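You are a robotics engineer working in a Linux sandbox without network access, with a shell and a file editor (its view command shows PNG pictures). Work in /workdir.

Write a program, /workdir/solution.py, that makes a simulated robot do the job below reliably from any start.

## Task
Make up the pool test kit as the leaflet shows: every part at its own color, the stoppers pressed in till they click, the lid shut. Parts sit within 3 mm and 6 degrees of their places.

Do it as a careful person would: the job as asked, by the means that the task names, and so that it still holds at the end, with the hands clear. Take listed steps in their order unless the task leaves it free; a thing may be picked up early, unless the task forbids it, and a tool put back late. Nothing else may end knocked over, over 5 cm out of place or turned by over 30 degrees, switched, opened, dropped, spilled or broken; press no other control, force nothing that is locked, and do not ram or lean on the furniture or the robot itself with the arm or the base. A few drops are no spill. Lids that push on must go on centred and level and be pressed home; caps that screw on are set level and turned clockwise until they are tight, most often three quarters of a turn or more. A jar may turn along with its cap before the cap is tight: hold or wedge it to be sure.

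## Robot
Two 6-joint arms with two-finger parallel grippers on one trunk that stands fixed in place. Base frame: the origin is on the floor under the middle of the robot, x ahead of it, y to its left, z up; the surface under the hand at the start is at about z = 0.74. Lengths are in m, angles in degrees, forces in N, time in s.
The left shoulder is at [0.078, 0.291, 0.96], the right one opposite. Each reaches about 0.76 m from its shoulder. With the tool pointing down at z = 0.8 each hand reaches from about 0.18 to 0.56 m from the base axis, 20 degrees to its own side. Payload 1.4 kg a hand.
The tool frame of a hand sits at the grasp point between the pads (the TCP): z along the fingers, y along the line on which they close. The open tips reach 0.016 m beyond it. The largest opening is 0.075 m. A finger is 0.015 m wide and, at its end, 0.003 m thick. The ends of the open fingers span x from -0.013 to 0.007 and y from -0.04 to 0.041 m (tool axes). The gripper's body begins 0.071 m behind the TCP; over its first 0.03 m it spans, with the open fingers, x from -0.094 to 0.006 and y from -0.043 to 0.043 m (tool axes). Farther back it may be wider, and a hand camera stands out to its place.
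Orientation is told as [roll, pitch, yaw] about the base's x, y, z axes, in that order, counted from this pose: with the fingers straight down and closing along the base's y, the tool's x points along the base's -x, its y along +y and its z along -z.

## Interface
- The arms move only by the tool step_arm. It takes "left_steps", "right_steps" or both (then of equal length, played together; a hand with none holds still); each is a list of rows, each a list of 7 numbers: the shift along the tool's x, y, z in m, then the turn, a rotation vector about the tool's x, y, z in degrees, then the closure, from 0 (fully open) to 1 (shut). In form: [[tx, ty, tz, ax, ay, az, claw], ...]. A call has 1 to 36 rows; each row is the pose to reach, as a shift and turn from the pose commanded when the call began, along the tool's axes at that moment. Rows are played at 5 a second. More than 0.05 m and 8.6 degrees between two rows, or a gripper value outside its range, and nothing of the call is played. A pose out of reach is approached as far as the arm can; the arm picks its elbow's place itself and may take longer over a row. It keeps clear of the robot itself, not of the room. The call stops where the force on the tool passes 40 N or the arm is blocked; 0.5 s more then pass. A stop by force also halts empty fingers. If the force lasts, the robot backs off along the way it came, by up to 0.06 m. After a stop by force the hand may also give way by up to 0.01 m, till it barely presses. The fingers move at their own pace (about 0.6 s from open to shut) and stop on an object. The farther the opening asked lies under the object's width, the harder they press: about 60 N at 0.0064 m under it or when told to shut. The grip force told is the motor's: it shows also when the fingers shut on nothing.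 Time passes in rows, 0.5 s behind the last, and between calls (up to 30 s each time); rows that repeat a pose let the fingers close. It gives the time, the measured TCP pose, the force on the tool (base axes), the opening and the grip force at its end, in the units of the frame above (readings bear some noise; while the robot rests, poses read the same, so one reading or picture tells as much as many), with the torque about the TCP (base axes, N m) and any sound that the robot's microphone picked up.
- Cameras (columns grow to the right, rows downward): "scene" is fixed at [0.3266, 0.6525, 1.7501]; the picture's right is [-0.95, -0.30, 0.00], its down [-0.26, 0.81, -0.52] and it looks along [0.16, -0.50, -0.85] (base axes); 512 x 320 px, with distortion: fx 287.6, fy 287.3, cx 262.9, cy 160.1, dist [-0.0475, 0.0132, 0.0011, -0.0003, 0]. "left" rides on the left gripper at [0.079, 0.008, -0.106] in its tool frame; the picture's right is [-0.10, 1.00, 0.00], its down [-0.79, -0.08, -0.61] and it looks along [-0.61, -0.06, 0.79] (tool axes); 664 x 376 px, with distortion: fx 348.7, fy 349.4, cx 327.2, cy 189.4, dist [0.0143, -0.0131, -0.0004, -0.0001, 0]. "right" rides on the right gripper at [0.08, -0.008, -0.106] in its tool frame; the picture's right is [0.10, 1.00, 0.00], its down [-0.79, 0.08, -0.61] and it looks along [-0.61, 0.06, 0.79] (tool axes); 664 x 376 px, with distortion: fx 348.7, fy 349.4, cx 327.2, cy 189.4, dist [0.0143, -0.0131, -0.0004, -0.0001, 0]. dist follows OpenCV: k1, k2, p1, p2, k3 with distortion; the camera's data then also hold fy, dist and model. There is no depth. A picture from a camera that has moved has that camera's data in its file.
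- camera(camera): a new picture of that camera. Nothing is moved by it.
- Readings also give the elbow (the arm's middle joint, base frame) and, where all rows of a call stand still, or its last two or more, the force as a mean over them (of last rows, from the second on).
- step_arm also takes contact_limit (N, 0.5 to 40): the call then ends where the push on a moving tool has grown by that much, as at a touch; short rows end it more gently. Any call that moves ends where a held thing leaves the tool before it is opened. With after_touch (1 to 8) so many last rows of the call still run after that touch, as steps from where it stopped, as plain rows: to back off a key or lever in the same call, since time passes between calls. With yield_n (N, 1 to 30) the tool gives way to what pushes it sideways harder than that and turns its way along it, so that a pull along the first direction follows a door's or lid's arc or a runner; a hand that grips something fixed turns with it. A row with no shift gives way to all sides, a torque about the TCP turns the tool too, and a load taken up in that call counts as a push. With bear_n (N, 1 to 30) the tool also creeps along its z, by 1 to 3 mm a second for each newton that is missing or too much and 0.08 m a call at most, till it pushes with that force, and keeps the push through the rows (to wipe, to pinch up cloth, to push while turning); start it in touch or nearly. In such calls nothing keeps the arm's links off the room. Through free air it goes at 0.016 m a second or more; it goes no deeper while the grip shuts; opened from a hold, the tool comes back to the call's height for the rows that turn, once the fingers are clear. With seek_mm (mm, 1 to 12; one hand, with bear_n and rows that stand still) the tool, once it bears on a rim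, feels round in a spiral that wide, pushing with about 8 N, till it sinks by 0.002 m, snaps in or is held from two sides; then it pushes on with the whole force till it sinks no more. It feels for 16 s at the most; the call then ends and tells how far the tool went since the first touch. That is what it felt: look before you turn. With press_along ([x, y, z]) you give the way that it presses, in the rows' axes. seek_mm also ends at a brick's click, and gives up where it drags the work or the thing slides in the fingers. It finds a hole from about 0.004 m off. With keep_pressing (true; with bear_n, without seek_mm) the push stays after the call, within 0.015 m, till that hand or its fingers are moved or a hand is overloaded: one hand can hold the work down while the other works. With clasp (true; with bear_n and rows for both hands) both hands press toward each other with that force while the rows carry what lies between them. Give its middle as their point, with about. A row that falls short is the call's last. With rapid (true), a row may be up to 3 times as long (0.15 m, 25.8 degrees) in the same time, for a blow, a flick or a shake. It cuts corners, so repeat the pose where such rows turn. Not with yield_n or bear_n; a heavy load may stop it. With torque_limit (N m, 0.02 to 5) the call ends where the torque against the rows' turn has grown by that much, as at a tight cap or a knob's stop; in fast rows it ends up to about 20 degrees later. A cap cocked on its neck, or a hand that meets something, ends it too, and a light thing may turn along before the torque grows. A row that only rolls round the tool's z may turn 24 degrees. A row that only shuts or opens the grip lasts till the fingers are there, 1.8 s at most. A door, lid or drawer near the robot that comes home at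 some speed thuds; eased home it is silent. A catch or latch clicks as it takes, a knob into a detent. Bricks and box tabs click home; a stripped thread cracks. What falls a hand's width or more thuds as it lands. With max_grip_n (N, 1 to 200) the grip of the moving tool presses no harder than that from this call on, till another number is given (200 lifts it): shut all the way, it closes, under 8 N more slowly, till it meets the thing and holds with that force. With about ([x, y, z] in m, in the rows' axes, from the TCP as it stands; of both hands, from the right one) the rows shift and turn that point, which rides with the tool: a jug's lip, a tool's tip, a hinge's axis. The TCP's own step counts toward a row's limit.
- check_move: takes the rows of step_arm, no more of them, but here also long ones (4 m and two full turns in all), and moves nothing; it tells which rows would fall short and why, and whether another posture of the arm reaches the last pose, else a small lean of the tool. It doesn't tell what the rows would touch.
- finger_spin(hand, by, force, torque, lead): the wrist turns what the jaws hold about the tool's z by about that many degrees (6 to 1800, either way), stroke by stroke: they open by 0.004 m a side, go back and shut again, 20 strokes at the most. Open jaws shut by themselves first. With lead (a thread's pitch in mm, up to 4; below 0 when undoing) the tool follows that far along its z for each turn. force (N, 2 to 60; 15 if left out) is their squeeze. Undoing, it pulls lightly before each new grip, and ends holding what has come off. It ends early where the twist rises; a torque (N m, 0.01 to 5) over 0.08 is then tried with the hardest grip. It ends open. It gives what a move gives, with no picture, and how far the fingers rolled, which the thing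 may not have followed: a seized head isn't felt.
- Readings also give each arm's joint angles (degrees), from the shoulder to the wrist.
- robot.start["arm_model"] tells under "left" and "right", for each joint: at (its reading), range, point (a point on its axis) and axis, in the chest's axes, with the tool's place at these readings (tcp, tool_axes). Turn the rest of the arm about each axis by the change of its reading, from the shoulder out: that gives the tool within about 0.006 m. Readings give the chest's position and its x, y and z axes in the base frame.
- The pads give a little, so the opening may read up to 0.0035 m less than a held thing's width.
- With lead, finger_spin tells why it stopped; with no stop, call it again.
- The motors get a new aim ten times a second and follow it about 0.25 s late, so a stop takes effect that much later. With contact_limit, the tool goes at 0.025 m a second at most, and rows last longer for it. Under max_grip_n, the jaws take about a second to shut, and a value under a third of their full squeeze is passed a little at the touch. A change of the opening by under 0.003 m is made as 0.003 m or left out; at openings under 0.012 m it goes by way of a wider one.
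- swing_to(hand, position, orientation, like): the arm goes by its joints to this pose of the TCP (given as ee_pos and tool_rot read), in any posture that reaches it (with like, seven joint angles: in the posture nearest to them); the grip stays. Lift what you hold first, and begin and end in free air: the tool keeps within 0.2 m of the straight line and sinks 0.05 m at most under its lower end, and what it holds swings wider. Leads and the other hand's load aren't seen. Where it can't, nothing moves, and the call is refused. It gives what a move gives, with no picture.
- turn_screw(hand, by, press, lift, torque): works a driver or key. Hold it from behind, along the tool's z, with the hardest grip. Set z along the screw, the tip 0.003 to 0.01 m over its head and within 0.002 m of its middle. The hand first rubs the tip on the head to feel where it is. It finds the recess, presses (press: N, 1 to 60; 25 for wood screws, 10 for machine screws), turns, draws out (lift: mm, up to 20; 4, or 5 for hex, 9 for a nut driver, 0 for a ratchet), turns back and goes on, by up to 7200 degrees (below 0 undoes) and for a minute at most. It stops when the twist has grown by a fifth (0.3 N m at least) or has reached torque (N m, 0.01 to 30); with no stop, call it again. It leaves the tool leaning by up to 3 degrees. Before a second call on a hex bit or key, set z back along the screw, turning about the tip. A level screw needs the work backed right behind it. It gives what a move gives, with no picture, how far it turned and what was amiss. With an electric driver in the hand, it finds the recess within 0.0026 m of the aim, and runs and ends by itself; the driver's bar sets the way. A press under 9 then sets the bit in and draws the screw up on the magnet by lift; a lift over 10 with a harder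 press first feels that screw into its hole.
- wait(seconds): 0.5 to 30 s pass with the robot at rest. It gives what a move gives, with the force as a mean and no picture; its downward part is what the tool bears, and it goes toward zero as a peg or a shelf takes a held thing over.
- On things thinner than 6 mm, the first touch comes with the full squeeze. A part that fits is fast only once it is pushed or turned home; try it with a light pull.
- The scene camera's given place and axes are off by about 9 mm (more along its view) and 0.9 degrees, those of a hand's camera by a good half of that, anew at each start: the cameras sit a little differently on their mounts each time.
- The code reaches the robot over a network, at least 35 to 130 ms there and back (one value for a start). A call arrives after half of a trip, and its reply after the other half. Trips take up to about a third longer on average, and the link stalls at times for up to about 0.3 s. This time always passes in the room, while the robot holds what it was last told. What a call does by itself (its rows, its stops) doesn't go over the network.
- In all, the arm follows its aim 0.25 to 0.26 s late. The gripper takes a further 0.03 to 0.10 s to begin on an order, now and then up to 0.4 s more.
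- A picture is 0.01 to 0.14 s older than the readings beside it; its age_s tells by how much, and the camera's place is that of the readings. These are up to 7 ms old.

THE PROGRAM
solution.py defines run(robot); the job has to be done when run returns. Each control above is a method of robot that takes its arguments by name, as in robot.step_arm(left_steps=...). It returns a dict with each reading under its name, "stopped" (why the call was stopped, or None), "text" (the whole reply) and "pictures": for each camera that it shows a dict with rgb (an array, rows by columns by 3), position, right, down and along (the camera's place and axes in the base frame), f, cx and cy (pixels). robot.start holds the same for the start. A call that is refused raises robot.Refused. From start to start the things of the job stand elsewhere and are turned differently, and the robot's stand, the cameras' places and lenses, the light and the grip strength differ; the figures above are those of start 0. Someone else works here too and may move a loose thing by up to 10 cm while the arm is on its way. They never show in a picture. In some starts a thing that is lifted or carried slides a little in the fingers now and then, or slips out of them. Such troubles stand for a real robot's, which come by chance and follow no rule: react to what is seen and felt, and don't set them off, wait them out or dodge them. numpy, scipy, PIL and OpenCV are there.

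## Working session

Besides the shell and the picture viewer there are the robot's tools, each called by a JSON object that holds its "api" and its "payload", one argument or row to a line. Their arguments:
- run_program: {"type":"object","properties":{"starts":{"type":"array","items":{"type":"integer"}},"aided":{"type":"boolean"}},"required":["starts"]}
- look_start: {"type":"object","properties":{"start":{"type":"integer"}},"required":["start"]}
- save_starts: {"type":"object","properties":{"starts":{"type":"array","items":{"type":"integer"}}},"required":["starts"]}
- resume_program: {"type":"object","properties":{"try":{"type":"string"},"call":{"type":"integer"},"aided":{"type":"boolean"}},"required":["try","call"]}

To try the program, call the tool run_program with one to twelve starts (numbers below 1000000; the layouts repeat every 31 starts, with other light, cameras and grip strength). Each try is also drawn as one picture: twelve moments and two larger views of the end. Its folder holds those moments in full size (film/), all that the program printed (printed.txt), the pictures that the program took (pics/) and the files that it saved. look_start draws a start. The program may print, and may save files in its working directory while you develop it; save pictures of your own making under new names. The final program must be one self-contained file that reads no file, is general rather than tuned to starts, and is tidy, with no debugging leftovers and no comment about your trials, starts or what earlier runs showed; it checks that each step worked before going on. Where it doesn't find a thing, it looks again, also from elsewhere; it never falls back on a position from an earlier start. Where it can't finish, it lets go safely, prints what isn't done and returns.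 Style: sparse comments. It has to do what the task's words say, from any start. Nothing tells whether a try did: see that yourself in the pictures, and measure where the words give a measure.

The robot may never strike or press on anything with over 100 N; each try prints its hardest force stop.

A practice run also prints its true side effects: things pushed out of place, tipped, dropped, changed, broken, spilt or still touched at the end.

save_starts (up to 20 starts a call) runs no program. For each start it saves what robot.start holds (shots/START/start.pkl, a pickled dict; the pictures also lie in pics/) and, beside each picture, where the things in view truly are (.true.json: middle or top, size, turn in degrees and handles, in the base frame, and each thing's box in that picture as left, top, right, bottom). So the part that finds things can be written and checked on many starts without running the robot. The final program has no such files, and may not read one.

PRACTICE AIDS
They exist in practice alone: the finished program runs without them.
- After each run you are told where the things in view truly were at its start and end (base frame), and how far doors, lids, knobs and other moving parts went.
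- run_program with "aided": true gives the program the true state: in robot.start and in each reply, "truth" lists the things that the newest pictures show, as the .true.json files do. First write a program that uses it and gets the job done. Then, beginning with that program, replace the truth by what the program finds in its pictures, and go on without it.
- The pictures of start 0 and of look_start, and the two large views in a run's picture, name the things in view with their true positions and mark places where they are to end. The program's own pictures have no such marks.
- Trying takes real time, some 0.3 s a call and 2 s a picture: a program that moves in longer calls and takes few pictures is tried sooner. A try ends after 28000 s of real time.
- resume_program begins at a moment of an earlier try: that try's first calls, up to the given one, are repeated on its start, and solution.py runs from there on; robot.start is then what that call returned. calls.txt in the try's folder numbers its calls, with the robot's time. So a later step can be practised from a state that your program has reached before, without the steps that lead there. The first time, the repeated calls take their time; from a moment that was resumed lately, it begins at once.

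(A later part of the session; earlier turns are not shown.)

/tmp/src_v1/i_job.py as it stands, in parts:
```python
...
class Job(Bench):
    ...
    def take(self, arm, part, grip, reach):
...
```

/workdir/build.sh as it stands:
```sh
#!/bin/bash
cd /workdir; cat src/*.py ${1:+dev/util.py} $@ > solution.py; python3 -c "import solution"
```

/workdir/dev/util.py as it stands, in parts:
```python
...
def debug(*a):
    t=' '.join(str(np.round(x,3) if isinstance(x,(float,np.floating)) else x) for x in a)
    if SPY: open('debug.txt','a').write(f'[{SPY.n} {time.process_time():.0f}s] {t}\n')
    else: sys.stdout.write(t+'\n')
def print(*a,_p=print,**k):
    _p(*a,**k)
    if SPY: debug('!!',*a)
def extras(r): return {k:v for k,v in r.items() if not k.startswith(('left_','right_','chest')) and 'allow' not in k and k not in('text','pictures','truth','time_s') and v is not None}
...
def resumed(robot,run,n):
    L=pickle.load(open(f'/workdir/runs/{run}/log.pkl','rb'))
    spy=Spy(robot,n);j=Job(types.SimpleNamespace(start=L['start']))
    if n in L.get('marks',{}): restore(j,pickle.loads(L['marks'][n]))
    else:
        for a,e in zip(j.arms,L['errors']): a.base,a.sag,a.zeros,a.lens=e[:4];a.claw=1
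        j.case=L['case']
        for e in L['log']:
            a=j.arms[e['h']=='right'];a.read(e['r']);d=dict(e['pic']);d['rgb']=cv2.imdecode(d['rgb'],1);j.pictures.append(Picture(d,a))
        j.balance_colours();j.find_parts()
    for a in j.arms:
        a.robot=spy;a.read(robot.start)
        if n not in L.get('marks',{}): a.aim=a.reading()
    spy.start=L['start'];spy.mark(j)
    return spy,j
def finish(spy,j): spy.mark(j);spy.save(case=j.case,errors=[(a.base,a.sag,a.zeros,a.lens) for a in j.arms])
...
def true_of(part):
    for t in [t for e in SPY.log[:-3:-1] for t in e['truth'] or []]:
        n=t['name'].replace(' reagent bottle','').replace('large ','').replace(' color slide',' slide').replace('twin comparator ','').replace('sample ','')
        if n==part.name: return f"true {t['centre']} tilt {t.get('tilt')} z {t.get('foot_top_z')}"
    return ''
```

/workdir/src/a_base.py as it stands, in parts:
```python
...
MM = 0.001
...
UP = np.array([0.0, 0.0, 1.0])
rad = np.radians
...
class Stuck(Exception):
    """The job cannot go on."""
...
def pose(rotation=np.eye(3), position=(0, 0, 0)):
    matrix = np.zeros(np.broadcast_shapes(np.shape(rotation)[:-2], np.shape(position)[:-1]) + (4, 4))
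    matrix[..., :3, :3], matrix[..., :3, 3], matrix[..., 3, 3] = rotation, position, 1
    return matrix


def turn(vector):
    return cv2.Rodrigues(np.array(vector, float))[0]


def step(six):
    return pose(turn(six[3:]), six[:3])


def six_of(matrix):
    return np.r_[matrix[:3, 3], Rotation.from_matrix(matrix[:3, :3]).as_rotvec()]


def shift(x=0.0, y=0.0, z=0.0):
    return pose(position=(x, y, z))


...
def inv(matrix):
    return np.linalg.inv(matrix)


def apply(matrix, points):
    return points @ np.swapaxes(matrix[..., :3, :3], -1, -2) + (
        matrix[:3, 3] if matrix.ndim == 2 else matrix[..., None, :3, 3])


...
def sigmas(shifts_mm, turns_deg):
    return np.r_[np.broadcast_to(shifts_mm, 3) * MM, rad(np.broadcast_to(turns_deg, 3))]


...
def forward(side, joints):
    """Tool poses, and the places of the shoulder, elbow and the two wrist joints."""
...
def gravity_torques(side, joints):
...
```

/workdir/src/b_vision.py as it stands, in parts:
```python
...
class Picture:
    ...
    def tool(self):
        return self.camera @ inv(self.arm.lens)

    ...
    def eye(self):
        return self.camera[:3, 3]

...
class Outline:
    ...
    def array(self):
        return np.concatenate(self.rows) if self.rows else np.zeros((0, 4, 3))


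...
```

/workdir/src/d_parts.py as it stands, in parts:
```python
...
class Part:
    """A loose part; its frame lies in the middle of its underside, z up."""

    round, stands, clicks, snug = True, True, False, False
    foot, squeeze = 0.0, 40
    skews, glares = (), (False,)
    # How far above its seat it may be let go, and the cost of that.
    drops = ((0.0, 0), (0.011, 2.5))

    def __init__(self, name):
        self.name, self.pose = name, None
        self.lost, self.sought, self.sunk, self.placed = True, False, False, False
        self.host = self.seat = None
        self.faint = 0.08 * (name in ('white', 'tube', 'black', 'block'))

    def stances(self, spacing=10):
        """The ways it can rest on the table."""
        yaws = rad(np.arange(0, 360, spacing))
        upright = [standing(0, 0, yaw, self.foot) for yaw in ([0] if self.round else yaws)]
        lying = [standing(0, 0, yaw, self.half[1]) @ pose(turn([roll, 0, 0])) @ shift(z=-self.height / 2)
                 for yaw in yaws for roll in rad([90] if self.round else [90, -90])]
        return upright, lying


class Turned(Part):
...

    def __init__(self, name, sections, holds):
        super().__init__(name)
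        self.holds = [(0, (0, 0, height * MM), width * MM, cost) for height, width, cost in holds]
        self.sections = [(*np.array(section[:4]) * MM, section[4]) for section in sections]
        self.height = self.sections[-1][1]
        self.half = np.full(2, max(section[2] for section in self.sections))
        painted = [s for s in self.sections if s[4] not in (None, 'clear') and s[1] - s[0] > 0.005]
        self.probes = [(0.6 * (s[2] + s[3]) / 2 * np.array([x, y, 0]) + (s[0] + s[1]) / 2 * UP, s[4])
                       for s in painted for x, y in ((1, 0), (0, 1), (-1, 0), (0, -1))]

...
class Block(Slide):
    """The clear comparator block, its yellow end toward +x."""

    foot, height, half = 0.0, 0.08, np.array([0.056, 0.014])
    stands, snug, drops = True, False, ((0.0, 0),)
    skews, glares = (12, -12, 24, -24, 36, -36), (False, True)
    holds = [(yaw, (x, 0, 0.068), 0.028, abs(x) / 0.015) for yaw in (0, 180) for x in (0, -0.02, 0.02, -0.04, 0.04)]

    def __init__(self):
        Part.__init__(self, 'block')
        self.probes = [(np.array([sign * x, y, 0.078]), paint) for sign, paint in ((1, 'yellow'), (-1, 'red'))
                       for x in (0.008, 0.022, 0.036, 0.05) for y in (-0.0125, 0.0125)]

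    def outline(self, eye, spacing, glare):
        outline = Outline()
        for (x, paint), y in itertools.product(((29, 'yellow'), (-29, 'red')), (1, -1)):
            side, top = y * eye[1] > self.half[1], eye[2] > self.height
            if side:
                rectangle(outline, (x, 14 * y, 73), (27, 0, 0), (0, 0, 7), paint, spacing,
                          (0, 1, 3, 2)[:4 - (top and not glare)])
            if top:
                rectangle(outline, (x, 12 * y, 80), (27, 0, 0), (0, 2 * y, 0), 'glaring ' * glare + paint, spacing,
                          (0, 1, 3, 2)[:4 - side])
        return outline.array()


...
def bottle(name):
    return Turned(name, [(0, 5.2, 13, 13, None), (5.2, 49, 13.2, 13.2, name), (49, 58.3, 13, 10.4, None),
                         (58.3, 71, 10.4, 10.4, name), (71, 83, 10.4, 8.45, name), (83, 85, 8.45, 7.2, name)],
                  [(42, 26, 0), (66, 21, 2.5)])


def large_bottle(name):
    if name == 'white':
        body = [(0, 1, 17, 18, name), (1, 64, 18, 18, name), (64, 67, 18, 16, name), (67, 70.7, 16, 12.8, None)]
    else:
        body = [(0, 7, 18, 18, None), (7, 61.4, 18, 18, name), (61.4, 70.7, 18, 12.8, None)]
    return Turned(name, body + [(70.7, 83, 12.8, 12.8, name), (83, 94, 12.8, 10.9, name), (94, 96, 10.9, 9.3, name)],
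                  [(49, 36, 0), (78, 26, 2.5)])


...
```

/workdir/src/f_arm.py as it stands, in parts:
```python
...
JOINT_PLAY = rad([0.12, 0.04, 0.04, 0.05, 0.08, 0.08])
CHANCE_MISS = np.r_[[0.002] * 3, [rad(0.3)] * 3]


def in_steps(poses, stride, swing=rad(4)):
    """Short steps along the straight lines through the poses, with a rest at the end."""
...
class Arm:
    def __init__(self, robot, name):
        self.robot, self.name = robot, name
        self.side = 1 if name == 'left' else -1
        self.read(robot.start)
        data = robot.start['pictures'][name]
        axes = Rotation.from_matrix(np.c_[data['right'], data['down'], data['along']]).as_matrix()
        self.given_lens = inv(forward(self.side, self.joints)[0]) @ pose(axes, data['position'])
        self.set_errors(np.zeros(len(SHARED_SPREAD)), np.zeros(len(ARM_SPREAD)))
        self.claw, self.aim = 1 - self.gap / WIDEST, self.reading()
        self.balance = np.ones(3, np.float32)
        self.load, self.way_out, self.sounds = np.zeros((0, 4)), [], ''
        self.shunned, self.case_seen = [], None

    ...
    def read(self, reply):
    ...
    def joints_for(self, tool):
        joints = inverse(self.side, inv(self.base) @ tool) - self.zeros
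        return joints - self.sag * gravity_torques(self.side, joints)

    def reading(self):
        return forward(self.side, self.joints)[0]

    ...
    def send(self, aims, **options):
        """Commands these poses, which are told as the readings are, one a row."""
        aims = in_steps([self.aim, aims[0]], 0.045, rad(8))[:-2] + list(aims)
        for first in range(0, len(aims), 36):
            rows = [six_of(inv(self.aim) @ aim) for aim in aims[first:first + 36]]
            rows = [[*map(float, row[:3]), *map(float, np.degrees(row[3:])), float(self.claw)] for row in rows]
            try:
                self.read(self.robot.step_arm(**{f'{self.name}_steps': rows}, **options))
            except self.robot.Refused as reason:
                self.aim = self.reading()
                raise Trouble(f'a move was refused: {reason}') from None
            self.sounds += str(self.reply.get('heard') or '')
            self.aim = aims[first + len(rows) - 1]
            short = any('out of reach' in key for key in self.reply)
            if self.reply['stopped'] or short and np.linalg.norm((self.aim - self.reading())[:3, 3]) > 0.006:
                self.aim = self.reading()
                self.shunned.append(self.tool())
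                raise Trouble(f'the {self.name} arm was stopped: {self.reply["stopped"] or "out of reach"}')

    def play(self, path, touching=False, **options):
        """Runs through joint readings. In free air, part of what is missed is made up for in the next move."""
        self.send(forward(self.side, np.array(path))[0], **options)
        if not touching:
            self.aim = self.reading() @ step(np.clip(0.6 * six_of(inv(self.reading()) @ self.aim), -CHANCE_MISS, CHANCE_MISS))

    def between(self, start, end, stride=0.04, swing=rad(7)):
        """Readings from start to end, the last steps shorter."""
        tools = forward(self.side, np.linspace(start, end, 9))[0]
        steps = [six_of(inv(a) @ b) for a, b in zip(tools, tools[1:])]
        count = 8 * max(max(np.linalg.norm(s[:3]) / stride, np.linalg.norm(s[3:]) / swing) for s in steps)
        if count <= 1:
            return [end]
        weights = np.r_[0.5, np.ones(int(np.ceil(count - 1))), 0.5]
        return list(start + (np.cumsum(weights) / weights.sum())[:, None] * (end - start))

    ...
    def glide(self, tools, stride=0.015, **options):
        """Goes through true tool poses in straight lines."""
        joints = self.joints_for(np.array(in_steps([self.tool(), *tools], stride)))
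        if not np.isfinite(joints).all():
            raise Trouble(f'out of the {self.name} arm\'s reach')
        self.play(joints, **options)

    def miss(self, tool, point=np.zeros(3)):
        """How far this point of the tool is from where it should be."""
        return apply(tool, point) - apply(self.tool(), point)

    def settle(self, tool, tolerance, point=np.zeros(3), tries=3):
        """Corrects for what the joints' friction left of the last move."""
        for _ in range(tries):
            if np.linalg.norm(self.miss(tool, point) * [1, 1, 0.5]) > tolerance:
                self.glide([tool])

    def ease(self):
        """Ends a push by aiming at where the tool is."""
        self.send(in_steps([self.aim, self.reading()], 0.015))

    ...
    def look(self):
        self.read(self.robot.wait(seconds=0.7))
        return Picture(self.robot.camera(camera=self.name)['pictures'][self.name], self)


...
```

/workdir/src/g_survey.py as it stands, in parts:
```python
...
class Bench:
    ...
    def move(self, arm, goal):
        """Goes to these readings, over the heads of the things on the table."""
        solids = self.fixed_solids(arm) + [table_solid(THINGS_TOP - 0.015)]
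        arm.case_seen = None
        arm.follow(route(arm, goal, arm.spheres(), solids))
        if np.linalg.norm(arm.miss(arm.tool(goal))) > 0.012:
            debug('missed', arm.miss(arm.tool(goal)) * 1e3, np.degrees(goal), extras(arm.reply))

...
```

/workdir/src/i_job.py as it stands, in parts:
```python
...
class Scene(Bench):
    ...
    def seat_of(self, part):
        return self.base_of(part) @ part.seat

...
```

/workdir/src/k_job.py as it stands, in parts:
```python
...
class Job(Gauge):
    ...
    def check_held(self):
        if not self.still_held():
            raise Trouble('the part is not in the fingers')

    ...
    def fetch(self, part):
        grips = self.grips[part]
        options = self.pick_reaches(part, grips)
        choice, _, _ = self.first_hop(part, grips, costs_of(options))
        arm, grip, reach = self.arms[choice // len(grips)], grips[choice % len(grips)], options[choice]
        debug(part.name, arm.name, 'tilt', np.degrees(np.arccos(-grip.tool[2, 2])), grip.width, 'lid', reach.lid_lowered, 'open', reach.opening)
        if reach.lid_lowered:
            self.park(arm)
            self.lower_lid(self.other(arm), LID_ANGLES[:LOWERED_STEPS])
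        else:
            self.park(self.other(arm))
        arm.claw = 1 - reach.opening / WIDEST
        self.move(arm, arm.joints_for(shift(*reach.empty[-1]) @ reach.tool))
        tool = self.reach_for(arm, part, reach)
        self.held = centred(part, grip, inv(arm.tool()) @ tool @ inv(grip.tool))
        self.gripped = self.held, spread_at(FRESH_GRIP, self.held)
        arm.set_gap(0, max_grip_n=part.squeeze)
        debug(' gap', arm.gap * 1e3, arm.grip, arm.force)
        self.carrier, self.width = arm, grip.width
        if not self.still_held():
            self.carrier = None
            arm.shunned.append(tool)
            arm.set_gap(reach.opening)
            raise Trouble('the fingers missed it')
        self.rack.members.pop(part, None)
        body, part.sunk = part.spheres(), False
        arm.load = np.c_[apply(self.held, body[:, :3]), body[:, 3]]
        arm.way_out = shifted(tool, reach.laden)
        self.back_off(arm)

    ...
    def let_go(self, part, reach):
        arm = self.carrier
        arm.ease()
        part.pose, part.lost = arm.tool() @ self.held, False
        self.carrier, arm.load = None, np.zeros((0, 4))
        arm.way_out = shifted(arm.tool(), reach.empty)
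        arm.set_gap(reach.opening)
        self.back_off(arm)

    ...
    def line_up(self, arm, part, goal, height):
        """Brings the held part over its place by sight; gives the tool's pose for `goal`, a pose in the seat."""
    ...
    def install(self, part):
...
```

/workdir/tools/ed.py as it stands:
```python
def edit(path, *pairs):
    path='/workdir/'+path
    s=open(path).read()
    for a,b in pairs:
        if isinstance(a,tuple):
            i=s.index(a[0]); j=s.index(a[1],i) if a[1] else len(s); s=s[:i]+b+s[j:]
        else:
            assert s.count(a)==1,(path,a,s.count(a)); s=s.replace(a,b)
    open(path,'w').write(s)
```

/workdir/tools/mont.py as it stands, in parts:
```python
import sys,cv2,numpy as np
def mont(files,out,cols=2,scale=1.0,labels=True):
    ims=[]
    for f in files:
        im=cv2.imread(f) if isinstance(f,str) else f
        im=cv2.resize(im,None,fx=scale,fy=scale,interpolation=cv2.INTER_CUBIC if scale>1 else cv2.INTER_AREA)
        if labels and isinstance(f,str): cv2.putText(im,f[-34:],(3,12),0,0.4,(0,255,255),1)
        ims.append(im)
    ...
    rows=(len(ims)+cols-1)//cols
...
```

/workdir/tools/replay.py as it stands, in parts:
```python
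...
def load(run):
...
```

```bash
cd /workdir && grep -v " case " runs/023_start4/debug.txt | sed -n '19,200p' | cut -c1-170 | grep -v "host" | awk 'NR<22 || /stirrer/{f=1} NR<22||f' | tail -62 ; grep -v " case " runs/023_start5/debug.txt | tail -62 | cut -c1-150 | grep -v "held\|host\|press"; python3 - <<'EOF'
import pickle
for r in('023_start0','023_start5','023_start4'): print(r,sorted(pickle.load(open(f'/workdir/runs/{r}/log.pkl','rb'))['marks'])[:3])
EOF
```

```text
[169 76s]  seen 0.535 68 [-0.12 -0.44 -0.31  1.29  0.83 -0.03]
[175 76s]  seen 0.573 71 [-0.54  2.98 -0.78 -0.56  1.38  0.87]
[177 76s]  gap 34.7 36.2 [ 1.6 -0.8  0.9]
[180 76s]  held 0.529 63 0.077 [-0.2  -0.58  2.65 -8.2  -5.65  2.28] true [0.695, -0.267, 0.883] tilt 2 z [0.834, 0.932]
[180 77s]  plan 1.222 entry 0.0 own 0.0 station 0 1
[184 77s]  held 0.733 88 0.653 [  1.88  -0.42   2.79  -7.7  -15.98   2.31] true [0.539, -0.092, 0.84] tilt 0 z [0.792, 0.888]
[184 77s]  rel [ 1.23  1.6  48.47 -3.51 -0.91  0.47]
[188 78s]  held 0.71 76 0.243 [-0.47 -0.5   2.52 -7.02 -9.1   1.96] true [0.54, -0.092, 0.824] tilt 0 z [0.776, 0.872]
[188 78s]  rel [-0.94  0.74 32.68 -0.49  7.46  3.86]
[190 78s]  dab (0, 0) [ 0.43  0.32 -7.05] [ 0.4  0.3 -0.1]
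[191 78s]  down [-1.91 -1.1  -0.29] [ 0.2 -0.3  2.4]
[196 78s]  done 0.795 [(59, np.int64(73))] [ 0.9   0.02  0.85 -0.93  1.75  0.  ] true [0.542, -0.091, 0.792] tilt 0 z [0.744, 0.84]
[196 80s]  plan 1.086 entry 0.018 own 0.5 station 0 1
[196 80s] brown right tilt 40.0 0.036 lid False open 0.06
[199 80s]  seen 0.797 102 [-1.48 -0.48 -2.72  2.38  0.32 -8.51]
[202 81s]  seen 0.633 81 [ 0.61  1.36 -0.45  0.19  1.21 85.19]
[203 81s]  gap 34.7 36.5 [-1.8 -0.5  0.8]
[206 81s]  held 0.468 59 -0.278 [-1.53 -0.26 -0.76 -2.1  15.72  0.38] true [0.449, -0.325, 0.889] tilt 1 z [0.84, 0.937]
[206 81s]  plan 0.405 entry 0.0 own 0.0 station 0 1
[210 81s]  held 0.484 61 -0.303 [-1.4  -0.3  -0.92 -4.8  15.6   1.52] true [0.544, -0.045, 0.843] tilt 1 z [0.795, 0.892]
[210 82s]  rel [ 4.9  -1.87 50.09 -1.33 -4.64  1.05]
[215 82s]  held 0.445 57 -0.012 [-0.98 -0.22 -0.96 -1.18 11.09  0.04] true [0.542, -0.042, 0.826] tilt 1 z [0.778, 0.874]
[215 83s]  rel [ 1.29 -0.39 32.92  2.75 -1.74 -8.51]
[217 83s]  dab (0, 0) [ 0.98 -0.32 -6.47] [-0.7 -0.1 -0.2]
[218 83s]  down [-1.73 -0.65  1.24] [0.9 0.5 2.6]
[223 83s]  done 0.64 [(52, np.int64(81))] [ 0.87  1.09 -0.95 -0.9   6.57 -0.01] true [0.542, -0.04, 0.792] tilt 0 z [0.744, 0.84]
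[223 86s]  plan 0.273 entry 0.004 own 0.0 station 0 1
[223 86s] purple right tilt 25.0 0.026 lid False open 0.05
[226 86s]  seen 0.822 88 [-0.79 -0.13  0.68  2.6   0.08  0.14]
[229 87s]  seen 0.716 78 [ 0.77  0.39 -1.18 -0.59 -0.33 -0.47]
[230 87s]  gap 25.1 37.0 [ 0.2 -0.1  0.2]
[233 87s]  held 0.394 43 0.132 [-1.21 -0.29 -0.68 -2.17  3.26  0.27] true [0.353, 0.028, 0.883] tilt 1 z [0.841, 0.926]
[233 87s]  plan 0.016 entry 0.0 own 0.0 station 0 1
[237 88s]  held 0.45 49 0.076 [-1.04 -0.1  -0.89  2.71  5.83 -1.38] true [0.491, 0.006, 0.835] tilt 0 z [0.793, 0.878]
[237 88s]  rel [ 0.77  1.45 48.54  3.57 -0.6   3.66]
[242 88s]  held 0.468 51 0.009 [-1.05 -0.13 -0.92 -0.49  7.63 -0.09] true [0.49, 0.005, 0.818] tilt 0 z [0.775, 0.86]
[242 89s]  rel [-0.36  1.13 31.08 -0.12  2.1   2.83]
[244 89s]  dab (0, 0) [ 0.7  -0.39 -6.94] [-1.  -0.4  0.5]
[245 89s]  down [-2.16 -1.49  0.2 ] [0.1 0.2 2.4]
[250 89s]  done 0.725 [(47, np.int64(64))] [0.11 0.25 1.34 3.89 5.92 0.  ] true [0.493, 0.006, 0.786] tilt 0 z [0.744, 0.829]
[250 90s]  plan 0.018 entry 0.004 own 0.0 station 0 1
[250 90s] stirrer right tilt 30.0 0.014 lid False open 0.038
[253 90s]  seen 0.671 51 [ 0.65  0.4  -0.14  2.16  1.9  -0.  ]
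[257 90s]  seen 0.684 52 [-0.52  0.29 -0.52  0.91  2.37  0.09]
[258 90s]  gap 12.7 53.9 [-2.7  0.3  0.3]
[261 90s]  held 0.753 73 -0.314 [ 0.61  0.62 -0.41 10.2  -2.35 -3.96] true [0.601, -0.298, 0.886] tilt 1 z [0.84, 0.932]
[261 91s]  plan 0.014 entry 0.0 own 0.0 station 0 1
[264 91s]  watcher 0.344 0.667 [-0.14  0.22  0.08]
[266 91s]  held 0.567 55 0.277 [ 0.51 -0.19  0.03 -5.05 -4.03  2.17] true [0.493, -0.093, 0.841] tilt 0 z [0.795, 0.887]
[268 91s]  side 0.934 71 0.074 [ 0.73 -0.28  0.25 -0.71 12.    0.  ]
[268 91s]  held 0.505 49 0.363 [-0.03 -0.04 -0.24 -2.37 -2.22  0.56] true [0.493, -0.093, 0.841] tilt 0 z [0.795, 0.887]
[268 92s]  rel [  1.75  -3.67  50.48 -16.16  -0.43  -6.88]
[272 92s]  held 0.474 46 0.236 [ 0.05  0.31 -0.45  5.89 -2.33 -0.75] true [0.49, -0.09, 0.824] tilt 1 z [0.778, 0.87]
[272 92s]  slid 0.734 69 [  31.77    2.81   -4.33   29.12 -384.94    4.17]
[274 93s]  side 0.651 41 0.017 [-31.38   0.06   5.31   1.2  369.34   0.4 ]
[274 93s]  held 0.489 45 0.042 [  0.08  -1.65   0.22 -18.58  -3.05   0.23] true [0.489, -0.09, 0.824] tilt 1 z [0.778, 0.87]
[274 94s]  slid 0.759 66 [  40.68    1.49    3.94   14.34 -474.03   14.51]
[274 94s]  rel [  42.05    4.6    26.66   43.1  -507.14    3.42]
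[274 94s] !! stirrer: out of the right arm's reach; trying again.
[278 94s]  held 0.58 51 0.325 [-6.6  -1.14 -0.1  -3.74 56.41 -0.42] true [0.49, -0.092, 0.891] tilt 1 z [0.845, 0.937]
[278 95s]  plan inf entry inf own 0.0 station 0 1
[278 95s] !! Stopped: no grip brings the stirrer to its place.
[428 99s]  dab (0, 0) [ 2.19  0.23 -4.67] [ 0.6 -0.2  0.9]
[429 99s]  down [-1.15 -0.69 -2.61] [ 1.5 -0.4  1.7]
[436 100s]  done 0.77 [(16, np.int64(27)), (28, np.int64(29))] [-0.07 -0.1  -2.8   1.84  6.79 27.5 ] true [0.387, -0.01, 0.796] tilt 0 z [0.752, 0.84]
[436 103s]  plan 1.991 entry 0.072 own 0.8 station 0 1
[436 103s] yellow stopper right tilt 15.0 0.024 lid False open 0.048
[440 103s]  seen 0.917 22 [ 2.71  0.69 -0.07 -0.03 -0.2  -0.03]
[443 103s]  seen 0.824 28 [ 1.38 -0.32 -0.15 -0.01 -0.62  0.04]
[444 103s]  gap 22.4 59.0 [ 0.5 -0.1  2.2]
[447 103s]  plan 0.22 entry 0.0 own 0.0 station 0 1
[450 104s]  watcher 0.704 1.0 [-0.17  0.19  0.07]
[454 104s]  side 0.84 21 -0.277 [-2.03 -0.08  2.61 -0.77 20.35  0.01]
[454 105s]  rel [-1.75 -0.38 31.68 -6.04 -4.76 -6.75]
[460 105s]  side 0.727 16 -0.074 [-0.97  0.09  1.89 -3.58 -3.52 -0.01]
[460 105s]  rel [ -0.04  -0.34  13.55  -8.26 -28.84   2.68]
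[463 106s]  dab (0, 0) [ 0.56  1.59 -3.97] [2.4 0.1 2.4]
[464 106s]  down [-0.64 -1.31 -2.01] [-0.7 -1.1  5.3]
[470 108s]  plan 1.902 entry 0.029 own 0.8 station 0 1
[470 108s] red stopper right tilt 15.0 0.024 lid False open 0.048
[474 108s]  seen 0.958 23 [ 0.46 -0.01 -0.06 -0.   -0.27 -0.  ]
[477 108s]  seen 0.0 0 [0. 0. 0. 0. 0. 0.]
[477 108s] !! red stopper: it was not between the fingers; trying again.
[478 108s] survey 5 0.0 0.0
[493 110s]  candidates red stopper ['0.89 0.409,-0.393 0', '0.32 0.396,-0.393 2']
[493 112s]  plan 1.914 entry 0.042 own 0.8 station 0 1
[493 112s] red stopper right tilt 15.0 0.024 lid False open 0.048
[496 112s]  seen 1.0 25 [ 1.67  0.78  0.08 -0.13 -0.29 -0.  ]
[499 113s]  seen 0.824 28 [ 0.82 -0.28  0.2  -0.01 -0.28  0.01]
[500 113s]  gap 22.1 59.1 [ 0.6 -0.3  0. ]
[503 113s]  plan 0.084 entry 0.0 own 0.0 station 0 1
[506 113s]  watcher 0.688 1.0 [-0.16  0.19  0.11]
[510 114s]  side 0.731 19 -0.057 [-2.55 -0.02  2.16 -0.02 30.84  0.  ]
[510 114s]  rel [-3.33 -1.97 31.33 -4.57 11.06 -1.43]
[517 114s]  side 0.615 16 -0.004 [  0.73   0.     0.3   -0.5  -29.8   -0.01]
[517 115s]  rel [ -0.06  -0.11  13.14  -3.85 -37.32   1.53]
[520 115s]  dab (0, 0) [ 0.54  0.51 -3.58] [3.  1.6 3.2]
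[521 115s]  down [-0.46 -0.4  -2.18] [3.1 0.9 5.3]
[534 116s]  tab 0.05 22
[536 116s]  led 0.05 [ 2.48 -0.95  6.29] [-0.9  0.3  0.2] {}
[539 116s] !! Stopped: the right arm was stopped: out of reach.
023_start0 [82, 114, 144]
023_start5 [108, 133, 169]
023_start4 [130, 196, 223]
```

```bash
cd /workdir/tools && cat > sl.py <<'EOF'
from replay import *
for run in sys.argv[1:]:
    L=pickle.load(open(f'/workdir/runs/{run}/log.pkl','rb'));j=Job(types.SimpleNamespace(start=L['start']))
    for a,e in zip(j.arms,L['errors']): a.base,a.sag,a.zeros,a.lens=e[:4]
    seq={}
    for e in L['log']:
        a=j.arms[e['h']=='right'];a.read(e['r'])
        if a.grip<5 or a.gap<.002: continue
        T=a.tool()
        for t in e['truth'] or []:
            if 'foot_top_z' in t and np.linalg.norm(np.array(t['centre'])-T[:3,3])<.06 and t['foot_top_z'][0]>.748 and 'lid' not in t['name']:
                seq.setdefault(t['name'],[]).append((e['n'],round((t['centre'][2]-T[2,3])*1e3),t['tilt'],round(a.gap*1e3,1)))
    for k,v in seq.items():
        z=[x[1] for x in v];tl=[x[2] for x in v]
        if np.ptp(z)>3 or max(tl)>3: print(run,k,[x[1:3] for x in v][:12],v[0][0],v[0][3],v[-1][3])
    print(run,len(seq),[ (n,r['stopped'][:60]) for n,k,kw,r in L['moves'] if r['stopped']])
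EOF
python3 sl.py 022_start7 022_start0 022_start4 022_start5 023_start5 023_start4 023_start0 2>&1 | cut -c1-220; python3 - <<'EOF'
import pickle
L=pickle.load(open('/workdir/runs/023_start5/log.pkl','rb'))
n,k,kw,r=L['moves'][-1];print({a:b for a,b in r.items() if not a.startswith('left')})
EOF
```

```text
022_start7 15 [(668, 'stopped in row 5 (right hand): the held thing left the tool;')]
022_start0 stirrer [(-41, 1), (-40, 2), (-41, 3), (-41, 3), (-41, 3), (-41, 2), (-39, 1), (-40, 1), (-41, 0), (-41, 2), (-42, 1), (-41, 1)] 406 12.6 12.6
022_start0 twin comparator block [(-31, 4), (-32, 1), (-31, 1), (-32, 1)] 922 27.8 27.8
022_start0 14 []
022_start4 stirrer [(-41, 1), (-40, 1), (-41, 11), (-39, 24), (-37, 29), (-37, 24), (-36, 29), (-36, 28), (-34, 37)] 557 12.7 12.7
022_start4 12 [(719, 'stopped in row 8 (left hand): the held thing left the tool; ')]
022_start5 13 []
023_start5 7 []
023_start4 4 [(139, 'stopped in row 6 (right hand): the held thing left the tool;')]
023_start0 stirrer [(-39, 1), (-38, 0), (-37, 0), (-38, 6), (-38, 0), (-38, 1)] 187 12.6 12.4
023_start0 6 []
{'stopped': None, 'time_s': 935.7, 'right_ee_pos': [0.3259, -0.0272, 0.8108], 'right_tool_rot': [2.4, -56.8, -1.5], 'right_contact_force': [1.2, 0.5, -0.6], 'right_torque': [0.04, -0.03, 0.05], 'right_finger_gap': 0.066, 'right_grip_force': 0.1, 'right_joint angles': [60.7, 22.1, 0.0, 137.1, -17.2, 136.0, 44.2], 'right_elbow': [0.118, -0.196, 1.2053], 'right hand out of reach, approached as far as the arm can': "row 3 (row 3: the arm would meet the robot's body; short by 0.006 m and 0.0 degrees)", "right joints allow a turn about the tool's z of": [70.0, -110.0], 'chest position': [-0.0, -0.0001, 0.96], 'chest axes': [[1.0, 0.0, 0.0], [0.0, 1.0, 0.0], [0.0, 0.0, 1.0]]}
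```

```bash
cd /workdir && cat > /tmp/e1.py <<'EOF'
import sys; sys.path.insert(0,'/workdir/tools')
from ed import edit
edit('src/f_arm.py',
("CHANCE_MISS = np.r_[[0.002] * 3, [rad(0.3)] * 3]\n",
"""# How far each joint stays behind its command: always, and for each N m that gravity puts on it.
FRICTION, LOAD_FRICTION = rad([0.14, 0.07, 0.19, 0.14, 0.2, 0.18]), rad([0, 0.03, 0, 0.075, 0, 0])
STIFFNESS = np.array([80, 80, 80, 15, 15, 15])
CHANCE_MISS = sigmas(3, 0.6)
"""),
("        self.load, self.way_out, self.sounds = np.zeros((0, 4)), [], ''\n",
 "        self.load, self.weight, self.way_out, self.sounds = np.zeros((0, 4)), 0.0, [], ''\n"),
("        aims = in_steps([self.aim, aims[0]], 0.045, rad(8))[:-2] + list(aims)\n",
 "        aims = in_steps([self.aim, *aims], 0.048, rad(8.3))[:-1]\n"),
(("    def play(self","    def between("),
'''    def play(self, path, touching=False, **options):
        """Runs through joint readings, aiming ahead of them by what friction and the load will take."""
        path, leads = np.array(path), [0]
        bands = FRICTION + LOAD_FRICTION * abs(gravity_torques(self.side, path))
        for change, band in zip(np.diff([self.joints, *path], axis=0), bands):
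            leads.append(np.clip(leads[-1] + 5 * change, -band, band))
        tools = forward(self.side, path)[0]
        levers = (forward(self.side, path[:, None] + 1e-5 * np.eye(6))[0][..., 2, 3] - tools[:, 2, 3:]) / 1e-5
        self.send(forward(self.side, path + leads[1:] + self.weight * levers / STIFFNESS)[0], **options)
        if len(path) > 3 and not touching:
            self.aim = self.aim @ step(0.25 * np.clip(six_of(inv(tools[-1]) @ self.reading()), -CHANCE_MISS, CHANCE_MISS))

'''),
(("    def settle(self","    def ease("),
'''    def settle(self, tool, tolerance, point=np.zeros(3), tries=3):
        """Corrects for what was left of the last move."""
        extra = np.zeros(3)
        for _ in range(tries):
            if np.linalg.norm(self.miss(tool, point) * [1, 1, 0.5]) > tolerance:
                self.glide([shift(*extra) @ tool])
                extra += 0.6 * self.miss(tool, point)

'''))
edit('src/d_parts.py',
("    foot, squeeze = 0.0, 40\n","    foot, squeeze, weight = 0.0, 40, 0.1\n"),
("    foot, height, half = 0.0, 0.08, np.array([0.056, 0.014])\n","    foot, height, half, weight = 0.0, 0.08, np.array([0.056, 0.014]), 2.2\n"),
("    def __init__(self, name, sections, holds):\n        super().__init__(name)\n","    def __init__(self, name, sections, holds, weight=0.1):\n        super().__init__(name)\n        self.weight = weight\n"),
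("[(42, 26, 0), (66, 21, 2.5)])","[(42, 26, 0), (66, 21, 2.5)], 0.4)"),
("[(49, 36, 0), (78, 26, 2.5)])","[(49, 36, 0), (78, 26, 2.5)], 1.05)"))
edit('src/k_job.py',
("        arm.load = np.c_[apply(self.held, body[:, :3]), body[:, 3]]\n","        arm.load, arm.weight = np.c_[apply(self.held, body[:, :3]), body[:, 3]], part.weight\n"),
("        self.carrier, arm.load = None, np.zeros((0, 4))\n        arm.way_out = shifted","        self.carrier, arm.load, arm.weight = None, np.zeros((0, 4)), 0.0\n        arm.way_out = shifted"),
("                self.carrier, arm.load = None, np.zeros((0, 4))\n","                self.carrier, arm.load, arm.weight = None, np.zeros((0, 4)), 0.0\n"))
edit('dev/util.py',
("        if n not in L.get('marks',{}): a.aim=a.reading()\n",
"""        b=Arm(types.SimpleNamespace(start=L['start']),a.name)
        for m,k,kw,r in L['moves']:
            rows=kw.get(a.name+'_steps')
            if m<=n and rows: b.read(r);b.aim=b.reading() if r['stopped'] else b.aim@step(np.r_[rows[-1][:3],rad(rows[-1][3:6])])
        a.aim=b.aim
"""))
EOF
python3 /tmp/e1.py && cat > dev/x6.py <<'EOF'
RUN,MARK=open('/workdir/dev/which.txt').read().split()
def rock(arm,seat,held,rim,corner,tilts,inset=.003,over=.004,deep=.012):
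    signs=np.sign(corner)
    def at(lean,side,z):
        R=pose(turn(rad([-signs[1]*tilts[0],signs[0]*tilts[1],0])*lean))
        return seat@shift(*(corner+signs*side+(rim+z)*UP))@R@shift(*-corner)@inv(held)
    arm.glide([at(1,-inset,.006)],.01)
    arm.glide([at(1,-inset,-.007),at(1,over,-deep+.002),at(.5,over,-deep),at(0,over,-deep),at(0,0,-deep-.002)],.003,touching=True)
def dabs(arm,seat,held,rim,count=8):
    lag=np.zeros(3);tool=seat@inv(held)
    for k in range(count):
        aim=shift(*lag)@tool
        arm.play(arm.joints_for(np.array([shift(z=rim+z*MM)@aim for z in (4,4,1,-3,-7,-11,-11)])),True)
        landed=-arm.miss(tool,held[:3,3])
        if landed[2]<rim-.0045: return k+1
        lag-=.5*landed*[1,1,0]
    return count
def seek(arm,seat,held,rim):
    tool=seat@inv(held)
    arm.glide([shift(z=rim+.004)@tool,shift(z=rim-.002)@tool],.003,touching=True)
    arm.send([arm.aim]*3,bear_n=6,seek_mm=5,press_along=[float(v) for v in -arm.aim[2,:3]])
    debug('   seek',extras(arm.reply));arm.aim=arm.reading();arm.send([arm.aim]*2)
    debug('   after',arm.miss(tool)*1e3,arm.force)
def run(robot):
    spy,j=resumed(robot,RUN,int(MARK));part=j.parts['block'];rng=np.random.default_rng(3)
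    def insert(arm,part,reach,watched):
        goal,rim=inv(j.seat_of(part))@reach.tool@j.held,part.depth
        arm.glide([shift(z=rim+.02)@reach.tool])
        tool=j.line_up(arm,part,goal,rim+.007);held=j.held;seat=tool@held;first=seat
        near=np.sign((inv(tool@held)@tool)[0,2])
        for k in range(30):
            kind=['rock','rock2','dabs','rock','rock2','seek'][k%6]
            if kind=='seek' and k<20: kind='rock3'
            off=np.r_[rng.uniform(-2.5,2.5,2)*MM,0,0,0,rad(rng.uniform(-1,1))]*(k>0)*(.3 if kind=='dabs' else 1)
            s=seat@step(off);n=0
            if kind=='rock': rock(arm,s,held,rim,np.array([-near*.056,-.014,0]),(8,4))
            if kind=='rock2': rock(arm,s,held,rim,np.array([near*.056,-.014,0]),(8,4))
            if kind=='rock3': rock(arm,s,held,rim,np.array([-near*.056,-.014,0]),(8,3),.004,.007)
            if kind=='dabs': n=dabs(arm,s,held,rim)
            if kind=='seek': seek(arm,s,held,rim)
            d=six_of(inv(seat)@arm.tool()@held);ok=d[2]<rim-.005
            debug(kind,'OK' if ok else 'no',n,'off',off[[0,1,5]]*1e3,'at',d*1e3,arm.force)
            if ok:
                arm.glide([shift(z=-.002)@seat@inv(held)],.006,touching=True)
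                d=six_of(inv(seat)@arm.tool()@held);seat=seat@step(d*[.5,.5,0,0,0,.5]);debug('      bottom',d*1e3,'ref',six_of(inv(first)@seat)[[0,1,5]]*1e3)
            arm.glide([shift(z=rim+.012)@seat@inv(held)],.008)
            if k%6==5: arm.look();debug(true_of(part),[t['centre'] for t in spy.log[-1]['truth'] if 'case' in t['name']]);j.check_held()
        raise Stuck('end')
    j.insert=insert
    try: j.install(part)
    except Stuck as e: print(e)
    finally: finish(spy,j)
EOF
echo "023_start0 82" > dev/which.txt; ./build.sh dev/x6.py
```

```text
(no output)
```

{"api": "resume_program", "payload": {
  "try": "023_start0",
  "call": 82,
  "aided": true
}}

```text
start 0: the program ran to its end; ended at 619 s after 238 calls; force stops 0; side effects: tk block is still touched; picture: runs/024_start0/film.png
truly, at the start (base frame, m): green reagent bottle middle [0.336, 0.347, 0.782], turned 141.0 degrees; red reagent bottle middle [0.437, 0.454, 0.782], turned -66.0 degrees; purple reagent bottle middle [0.326, 0.143, 0.782], turned 30.0 degrees; yellow reagent bottle middle [0.492, 0.375, 0.782], turned 167.0 degrees; black reagent bottle middle [0.593, 0.447, 0.782], turned -20.0 degrees; blue reagent bottle middle [0.448, 0.316, 0.782], turned 129.0 degrees; pink reagent bottle middle [0.429, 0.523, 0.782], turned 13.0 degrees; orange reagent bottle middle [0.607, 0.551, 0.782], turned -2.0 degrees; large brown reagent bottle middle [0.438, -0.341, 0.788], turned 107.0 degrees; large white reagent bottle middle [0.675, -0.304, 0.788], turned -121.0 degrees; twin comparator block middle [0.691, -0.116, 0.78], turned -106.0 degrees; red color slide middle [0.505, -0.119, 0.79], turned -114.0 degrees; yellow color slide middle [0.526,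 -0.074, 0.79], turned -114.0 degrees; sample tube middle [0.343, -0.269, 0.778], turned 119.0 degrees; stirrer middle [0.486, -0.166, 0.792], turned -114.0 degrees; red stopper middle [0.389, -0.051, 0.751], turned 92.0 degrees
truly, at the end (base frame, m): green reagent bottle middle [0.336, 0.347, 0.782], turned 141.0 degrees; red reagent bottle middle [0.437, 0.454, 0.782], turned -66.0 degrees; purple reagent bottle middle [0.326, 0.143, 0.782], turned 30.0 degrees; yellow reagent bottle middle [0.492, 0.375, 0.782], turned 167.0 degrees; black reagent bottle middle [0.593, 0.447, 0.782], turned -20.0 degrees; blue reagent bottle middle [0.448, 0.316, 0.782], turned 129.0 degrees; pink reagent bottle middle [0.429, 0.523, 0.782], turned 13.0 degrees; orange reagent bottle middle [0.607, 0.551, 0.782], turned -2.0 degrees; large brown reagent bottle middle [0.438, -0.341, 0.788], turned 107.0 degrees; large white reagent bottle middle [0.675, -0.304, 0.788], turned -121.0 degrees; twin comparator block middle [0.451, 0.125, 0.788], turned -91.0 degrees; red color slide middle [0.505, -0.119, 0.79], turned -114.0 degrees; yellow color slide middle [0.526, -0.074, 0.79], turned -114.0 degrees; sample tube middle [0.343, -0.269, 0.778], turned 119.0 degrees; stirrer middle [0.486, -0.166, 0.792], turned -114.0 degrees; red stopper middle [0.389, -0.051, 0.751], turned 92.0 degrees
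block: the right arm was stopped: stopped in row 3 (right hand): it sank and bears again, or is held from two sides; the commanded pose is now the measured one; trying again.
end
```

```bash
cd /workdir; cut -c1-200 runs/024_start0/debug.txt | sed -E 's/\[ +/[/g; s/ +/ /g' | head -90
```

```text
[82 3s] plan 7.089 entry 4.325 own 2.583 station 0 1
[82 3s] block right tilt 55.0 0.028 lid False open 0.074
[85 4s] seen 0.694 215 [0.44 -0.96 -2.33 -1.5 -0.89 -12.97]
[88 4s] seen 0.302 39 [-2.3 -2.01 -0.89 -0.19 -1.3 -0.94]
[89 4s] gap 27.8 60.2 [-3.6 -1.3 0.9]
[92 4s] held 0.0 0 0.0 [0. 0. 0. -0. -0. 0.] true [0.703, -0.122, 0.893] tilt 1 z [0.852, 0.933]
[92 4s] plan 0.181 entry 0.0 own 0.0 station 0 1
[96 5s] held 0.0 0 0.0 [0. 0. 0. 0. -0. 0.] true [0.434, 0.127, 0.822] tilt 0 z [0.782, 0.863]
[96 5s] case right 0.965 136 [-0.18 -1.62 -1.78 2.32 5.63 -2.48]
[96 5s] rel [-0.04 -2.52 39.7 2.98 -7.29 0.73]
[99 5s] rock no 0 off [-0. -0. 0.] at [-2.23 0.85 16.85 -5.26 19.2 0.96] [-7.2 -6.5 1.3]
[102 5s] rock2 OK 0 off [0.41 -2.03 -2.33] at [-0.09 1.37 6.5 15.88 -2.07 -5.15] [-2.3 -0.8 -2. ]
[103 5s] bottom [-0.2 2.92 1.77 4.46 -1.73 -3.59] ref [-0.1 1.46 -1.8 ]
[105 5s] dabs OK 1 off [-0.03 -0.51 2.46] at [-0.7 -0.12 8.92 5.12 -0.38 2.02] [-0.1 -0.1 -0.7]
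[106 5s] bottom [-0.25 1.49 1.41 2.21 0.73 -1.62] ref [-0.22 2.2 -2.61]
[109 5s] rock OK 0 off [-1.93 -0.54 0.58] at [-1.11 -1.53 4.22 -0.11 -7.18 0.83] [-1.5 -1.8 -2.2]
[110 5s] bottom [0.04 0.07 1.48 -4.56 1.55 0.29] ref [-0.2 2.24 -2.46]
[113 5s] rock2 no 0 off [-0.35 0.43 8.3 ] at [-8.68 6.04 21.71 27.11 29.97 16.58] [-2.1 -1.3 0.1]
[116 5s] rock3 OK 0 off [2.28 -1.08 5.19] at [-0.75 -1.09 6.38 3.41 12.17 8.94] [-2.1 -1.2 -2.2]
[117 5s] bottom [-2.36 -0.66 1.93 -6.79 7.76 4.81] ref [-1.38 1.91 -0.05]
[120 5s] true [0.438, 0.129, 0.814] tilt 0 z [0.774, 0.854] []
[122 5s] rock OK 0 off [0.98 -1.04 -17.4 ] at [-0.57 -0.46 5.48 3.82 1.66 -15.92] [-2.2 -1.5 -1.3]
[123 5s] bottom [-0.18 0.78 1.11 0.38 1.51 -4.56] ref [-1.47 2.3 -2.33]
[126 5s] rock2 OK 0 off [2.37 -1.01 -6.49] at [1.61 0.01 6.95 6.37 2.2 -6.15] [-2. -1.4 -0.9]
[127 5s] bottom [-0.78 0.07 1.01 2.19 2.03 0.14] ref [-1.86 2.34 -2.26]
[129 5s] dabs OK 1 off [0.59 0.13 -0.3 ] at [0.18 -1.31 8.71 -2.88 0.02 -0.84] [-5.8 -3.8 -0.4]
[130 5s] bottom [0.45 0.01 1.16 -2.61 1.52 -0.65] ref [-1.64 2.34 -2.59]
[133 5s] rock OK 0 off [1.37 -2.35 7.22] at [0.19 -1.73 7.16 7.66 3.55 8.74] [-1.3 -1.1 -1.5]
[134 5s] bottom [-0.4 0.45 1.67 1.93 4.53 -0.54] ref [-1.84 2.57 -2.86]
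[137 5s] rock2 OK 0 off [-0.63 -2.05 5.6 ] at [-0.16 -1.05 5.21 1.2 -1.87 1.13] [-1.5 -1. -1.3]
[138 5s] bottom [0.24 -0.31 0.88 -0.37 -0.42 -0.72] ref [-1.72 2.41 -3.22]
[141 5s] rock3 OK 0 off [2.16 -1.46 4.54] at [0.51 -1.07 6.7 3.15 4.01 6.28] [-3.3 -1.9 -2.2]
[142 5s] bottom [-1.71 -1.9 1.06 -5.62 4.74 2.23] ref [-2.58 1.46 -2.11]
[145 5s] true [0.438, 0.129, 0.813] tilt 0 z [0.773, 0.853] []
[147 6s] rock no 0 off [-1.01 1.21 7.76] at [-3.99 -0.33 17.55 -8.84 15.6 5.42] [-3.4 -3.9 2.4]
[150 6s] rock2 OK 0 off [-1.41 1.65 5.5 ] at [-0.96 1.75 6.31 -0.41 -3.37 0.08] [-2.3 -1.4 -1.5]
[151 6s] bottom [-1.63 1.32 1.04 2.69 0.93 1.02] ref [-3.39 2.13 -1.6 ]
[153 6s] dabs OK 1 off [0.27 0.48 -0.75] at [-0.76 -0.36 9.32 -1.4 -0.06 0.7 ] [0.2 -1.6 -1. ]
[154 6s] bottom [0.14 1.06 1.1 -1.29 1.43 -2.08] ref [-3.32 2.66 -2.64]
[157 6s] rock OK 0 off [1.29 1.89 -13.88] at [0.58 -0.04 6.66 -2.93 5.42 -12.06] [-0.2 0.3 -0.8]
[158 6s] bottom [-1.41 0.04 1.84 1.12 7.22 -0.28] ref [-4.02 2.68 -2.78]
[161 6s] rock2 no 0 off [1.75 -0.53 -0.71] at [-6.04 4.11 21.66 23.49 25.4 4.93] [-3. -0.8 1.6]
[164 6s] rock3 OK 0 off [-1.77 0.99 -7.26] at [-1.48 0.14 5.6 -1.46 -5.8 -13.89] [-2.5 -1. -1.5]
[165 6s] bottom [0.12 0.65 1.34 3.87 -1.9 -2.22] ref [-3.96 3.01 -3.89]
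[168 6s] true [0.439, 0.132, 0.814] tilt 0 z [0.774, 0.854] []
[170 6s] rock OK 0 off [1.86 -1.12 2.16] at [-0.25 -1.76 6.91 6.15 6.28 -0.92] [-1.6 -1.3 -2.1]
[171 6s] bottom [0.73 0.16 1.4 3.58 6.3 0.95] ref [-3.59 3.09 -3.41]
[174 6s] rock2 no 0 off [-0.5 0.56 -10.59] at [-6.71 5.34 21.22 21.81 25.85 -6.85] [-2.8 -1.9 1.6]
[176 6s] dabs OK 1 off [-0.48 0.37 2.64] at [-1.43 -1.09 11.09 -1.64 2.36 2.45] [-1.3 0.3 -0.3]
[177 6s] bottom [-0.01 -0.01 0.89 -3.62 2.29 -1.61] ref [-3.6 3.08 -4.22]
[180 6s] rock no 0 off [0.33 2.11 -10.27] at [-6.82 6.49 21.26 20.41 29.15 -7.3 ] [-2.6 -1.8 0.5]
[183 6s] rock2 OK 0 off [1.75 -1.66 16.21] at [0.26 0.43 8.56 2.72 -1.9 3.3 ] [-1.3 1. -0.8]
[184 6s] bottom [-1.33 -0.32 1.26 1.05 3.35 -0.91] ref [-4.27 2.92 -4.67]
[187 6s] !! block: the right arm was stopped: stopped in row 3 (right hand): it sank and bears again, or is held from two sides; the commanded pose is now the measured one; trying again.
[191 6s] held 0.0 0 0.0 [0. 0. 0. -0. 0. -0.] true [0.436, 0.128, 0.891] tilt 1 z [0.85, 0.932]
[191 6s] plan 1.681 entry 0.0 own 0.0 station 0 1
[195 7s] held 0.0 0 0.0 [0. 0. 0. -0. 0. 0.] true [0.435, 0.128, 0.826] tilt 1 z [0.785, 0.867]
[195 7s] case right 0.944 136 [7.16 9.49 -0.86 1.3 7.63 -17.6 ]
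[195 7s] rel [12.53 -8.1 43.08 5.29 -12.46 14.93]
[200 7s] rock OK 0 off [0. 0. -0.] at [-0.14 -0.15 5.04 6.8 -5.9 -1.58] [-3.6 -1.1 -2. ]
[201 7s] bottom [0.5 0.41 0.32 3.92 -5.4 -1.75] ref [0.25 0.2 -0.88]
[204 7s] rock2 OK 0 off [-0.65 -2.08 -10.7 ] at [-0.55 0.05 6.41 10.09 -9.02 -9.19] [-0.9 -1.4 -1.3]
[205 7s] bottom [-0.88 1.17 0.74 8.44 -2.9 2.37] ref [-0.19 0.79 0.31]
[208 7s] dabs OK 2 off [-0.43 0.54 -3.91] at [0.08 -0.31 9.99 3.38 -0.19 -0.51] [-0.3 -0.9 -1. ]
[209 7s] bottom [-0.18 1.19 0.63 2.94 2.33 -3.54] ref [-0.28 1.39 -1.46]
[212 7s] rock OK 0 off [-1.02 -0.04 12.2 ] at [-1.98 -1.97 6.15 -1.29 -3.29 8.42] [-1.6 -2.2 -0.8]
[213 7s] bottom [-1.24 0. 0.3 -1.9 1.18 0.26] ref [-0.9 1.39 -1.33]
[216 7s] rock2 no 0 off [2.33 1.04 -9.99] at [-5.65 5.62 20.46 23.19 23.59 -4.89] [-1.6 -0.9 0.3]
[219 7s] rock3 OK 0 off [0.22 1.03 -15.64] at [-0.89 -1.93 6. -4.36 -3.96 -11.02] [5.8 3.9 -2.3]
[220 7s] bottom [0.06 0.5 0.6 -0.21 0.28 1.33] ref [-0.87 1.64 -0.67]
[223 7s] true [0.445, 0.142, 0.815] tilt 0 z [0.774, 0.855] []
[225 7s] rock OK 0 off [0.9 -0.66 3.13] at [-0.15 -2.1 4.95 0.22 -0.29 2.69] [-3.1 -2.6 -2.2]
[226 7s] bottom [-1.05 -1.36 0.15 0.2 0.25 2.21] ref [-1.4 0.96 0.43]
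[229 7s] rock2 no 0 off [0.85 0.85 0.8 ] at [-5.37 6.19 20.25 23.03 21.93 3.51] [-1.5 -1.3 2.1]
[231 7s] dabs OK 1 off [0.08 -0.45 -0.05] at [0.21 -0.27 8.02 4.66 0.37 -1.89] [3.5 0.9 0. ]
[232 7s] bottom [0.04 0.85 0.49 0.2 -1.64 -0.87] ref [-1.38 1.38 -0. ]
[235 7s] rock OK 0 off [-1.87 -0.1 1.27] at [-1.18 -1.49 3.76 -0.52 -5.6 -0.56] [-4.3 -2.5 -2. ]
[236 7s] bottom [0.03 0.29 0.67 -0.89 -1.7 0.13] ref [-1.36 1.53 0.06]
[239 7s] rock2 no 0 off [1.37 -0.53 -16.77] at [-6.04 4.03 20.29 24.58 28.11 -11.79] [-1.3 -0.6 1.4]
[242 7s] rock3 OK 0 off [0.14 -1.47 8.42] at [-0.26 -2.22 5.27 2.32 1.58 9.64] [-1.1 -1.6 -1.4]
[243 7s] bottom [-0.15 0.12 0.53 -3.21 3.61 -2.49] ref [-1.44 1.59 -1.18]
[246 7s] true [0.444, 0.141, 0.814] tilt 0 z [0.774, 0.855] []
[248 8s] rock OK 0 off [-0.56 -0.6 14.29] at [-1.08 -1.73 5.36 -2.81 -1.43 11.42] [-1.6 -2.3 -1.8]
[249 8s] bottom [-0.46 -0.61 0.22 -2.33 3.04 2.16] ref [-1.67 1.28 -0.1 ]
[252 8s] rock2 no 0 off [-0.54 -0.76 -5.31] at [-8.91 5.54 20.4 20.22 28.64 -0.58] [-2.4 -1.8 2. ]
[254 8s] dabs OK 1 off [-0.03 -0.61 0.49] at [-0.86 -1.43 11.3 2.17 1.6 2.09] [0.1 0.2 -1.7]
[255 8s] bottom [-0.84 -0.18 0.41 2.29 3.7 1.45] ref [-2.09 1.19 0.62]
[258 8s] rock no 0 off [2.11 0.31 8.51] at [-1.45 -1.34 16.38 -1.71 12.5 9.06] [-4.5 -3.4 2.4]
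[261 8s] rock2 OK 0 off [2.24 1.71 8.52] at [0.97 0.73 5.98 -1.02 -3.22 4.42] [-2.7 -0.8 -1.4]
[262 8s] bottom [-1.55 -0.83 0.49 -5.48 0.05 3.24] ref [-2.86 0.77 2.24]
```

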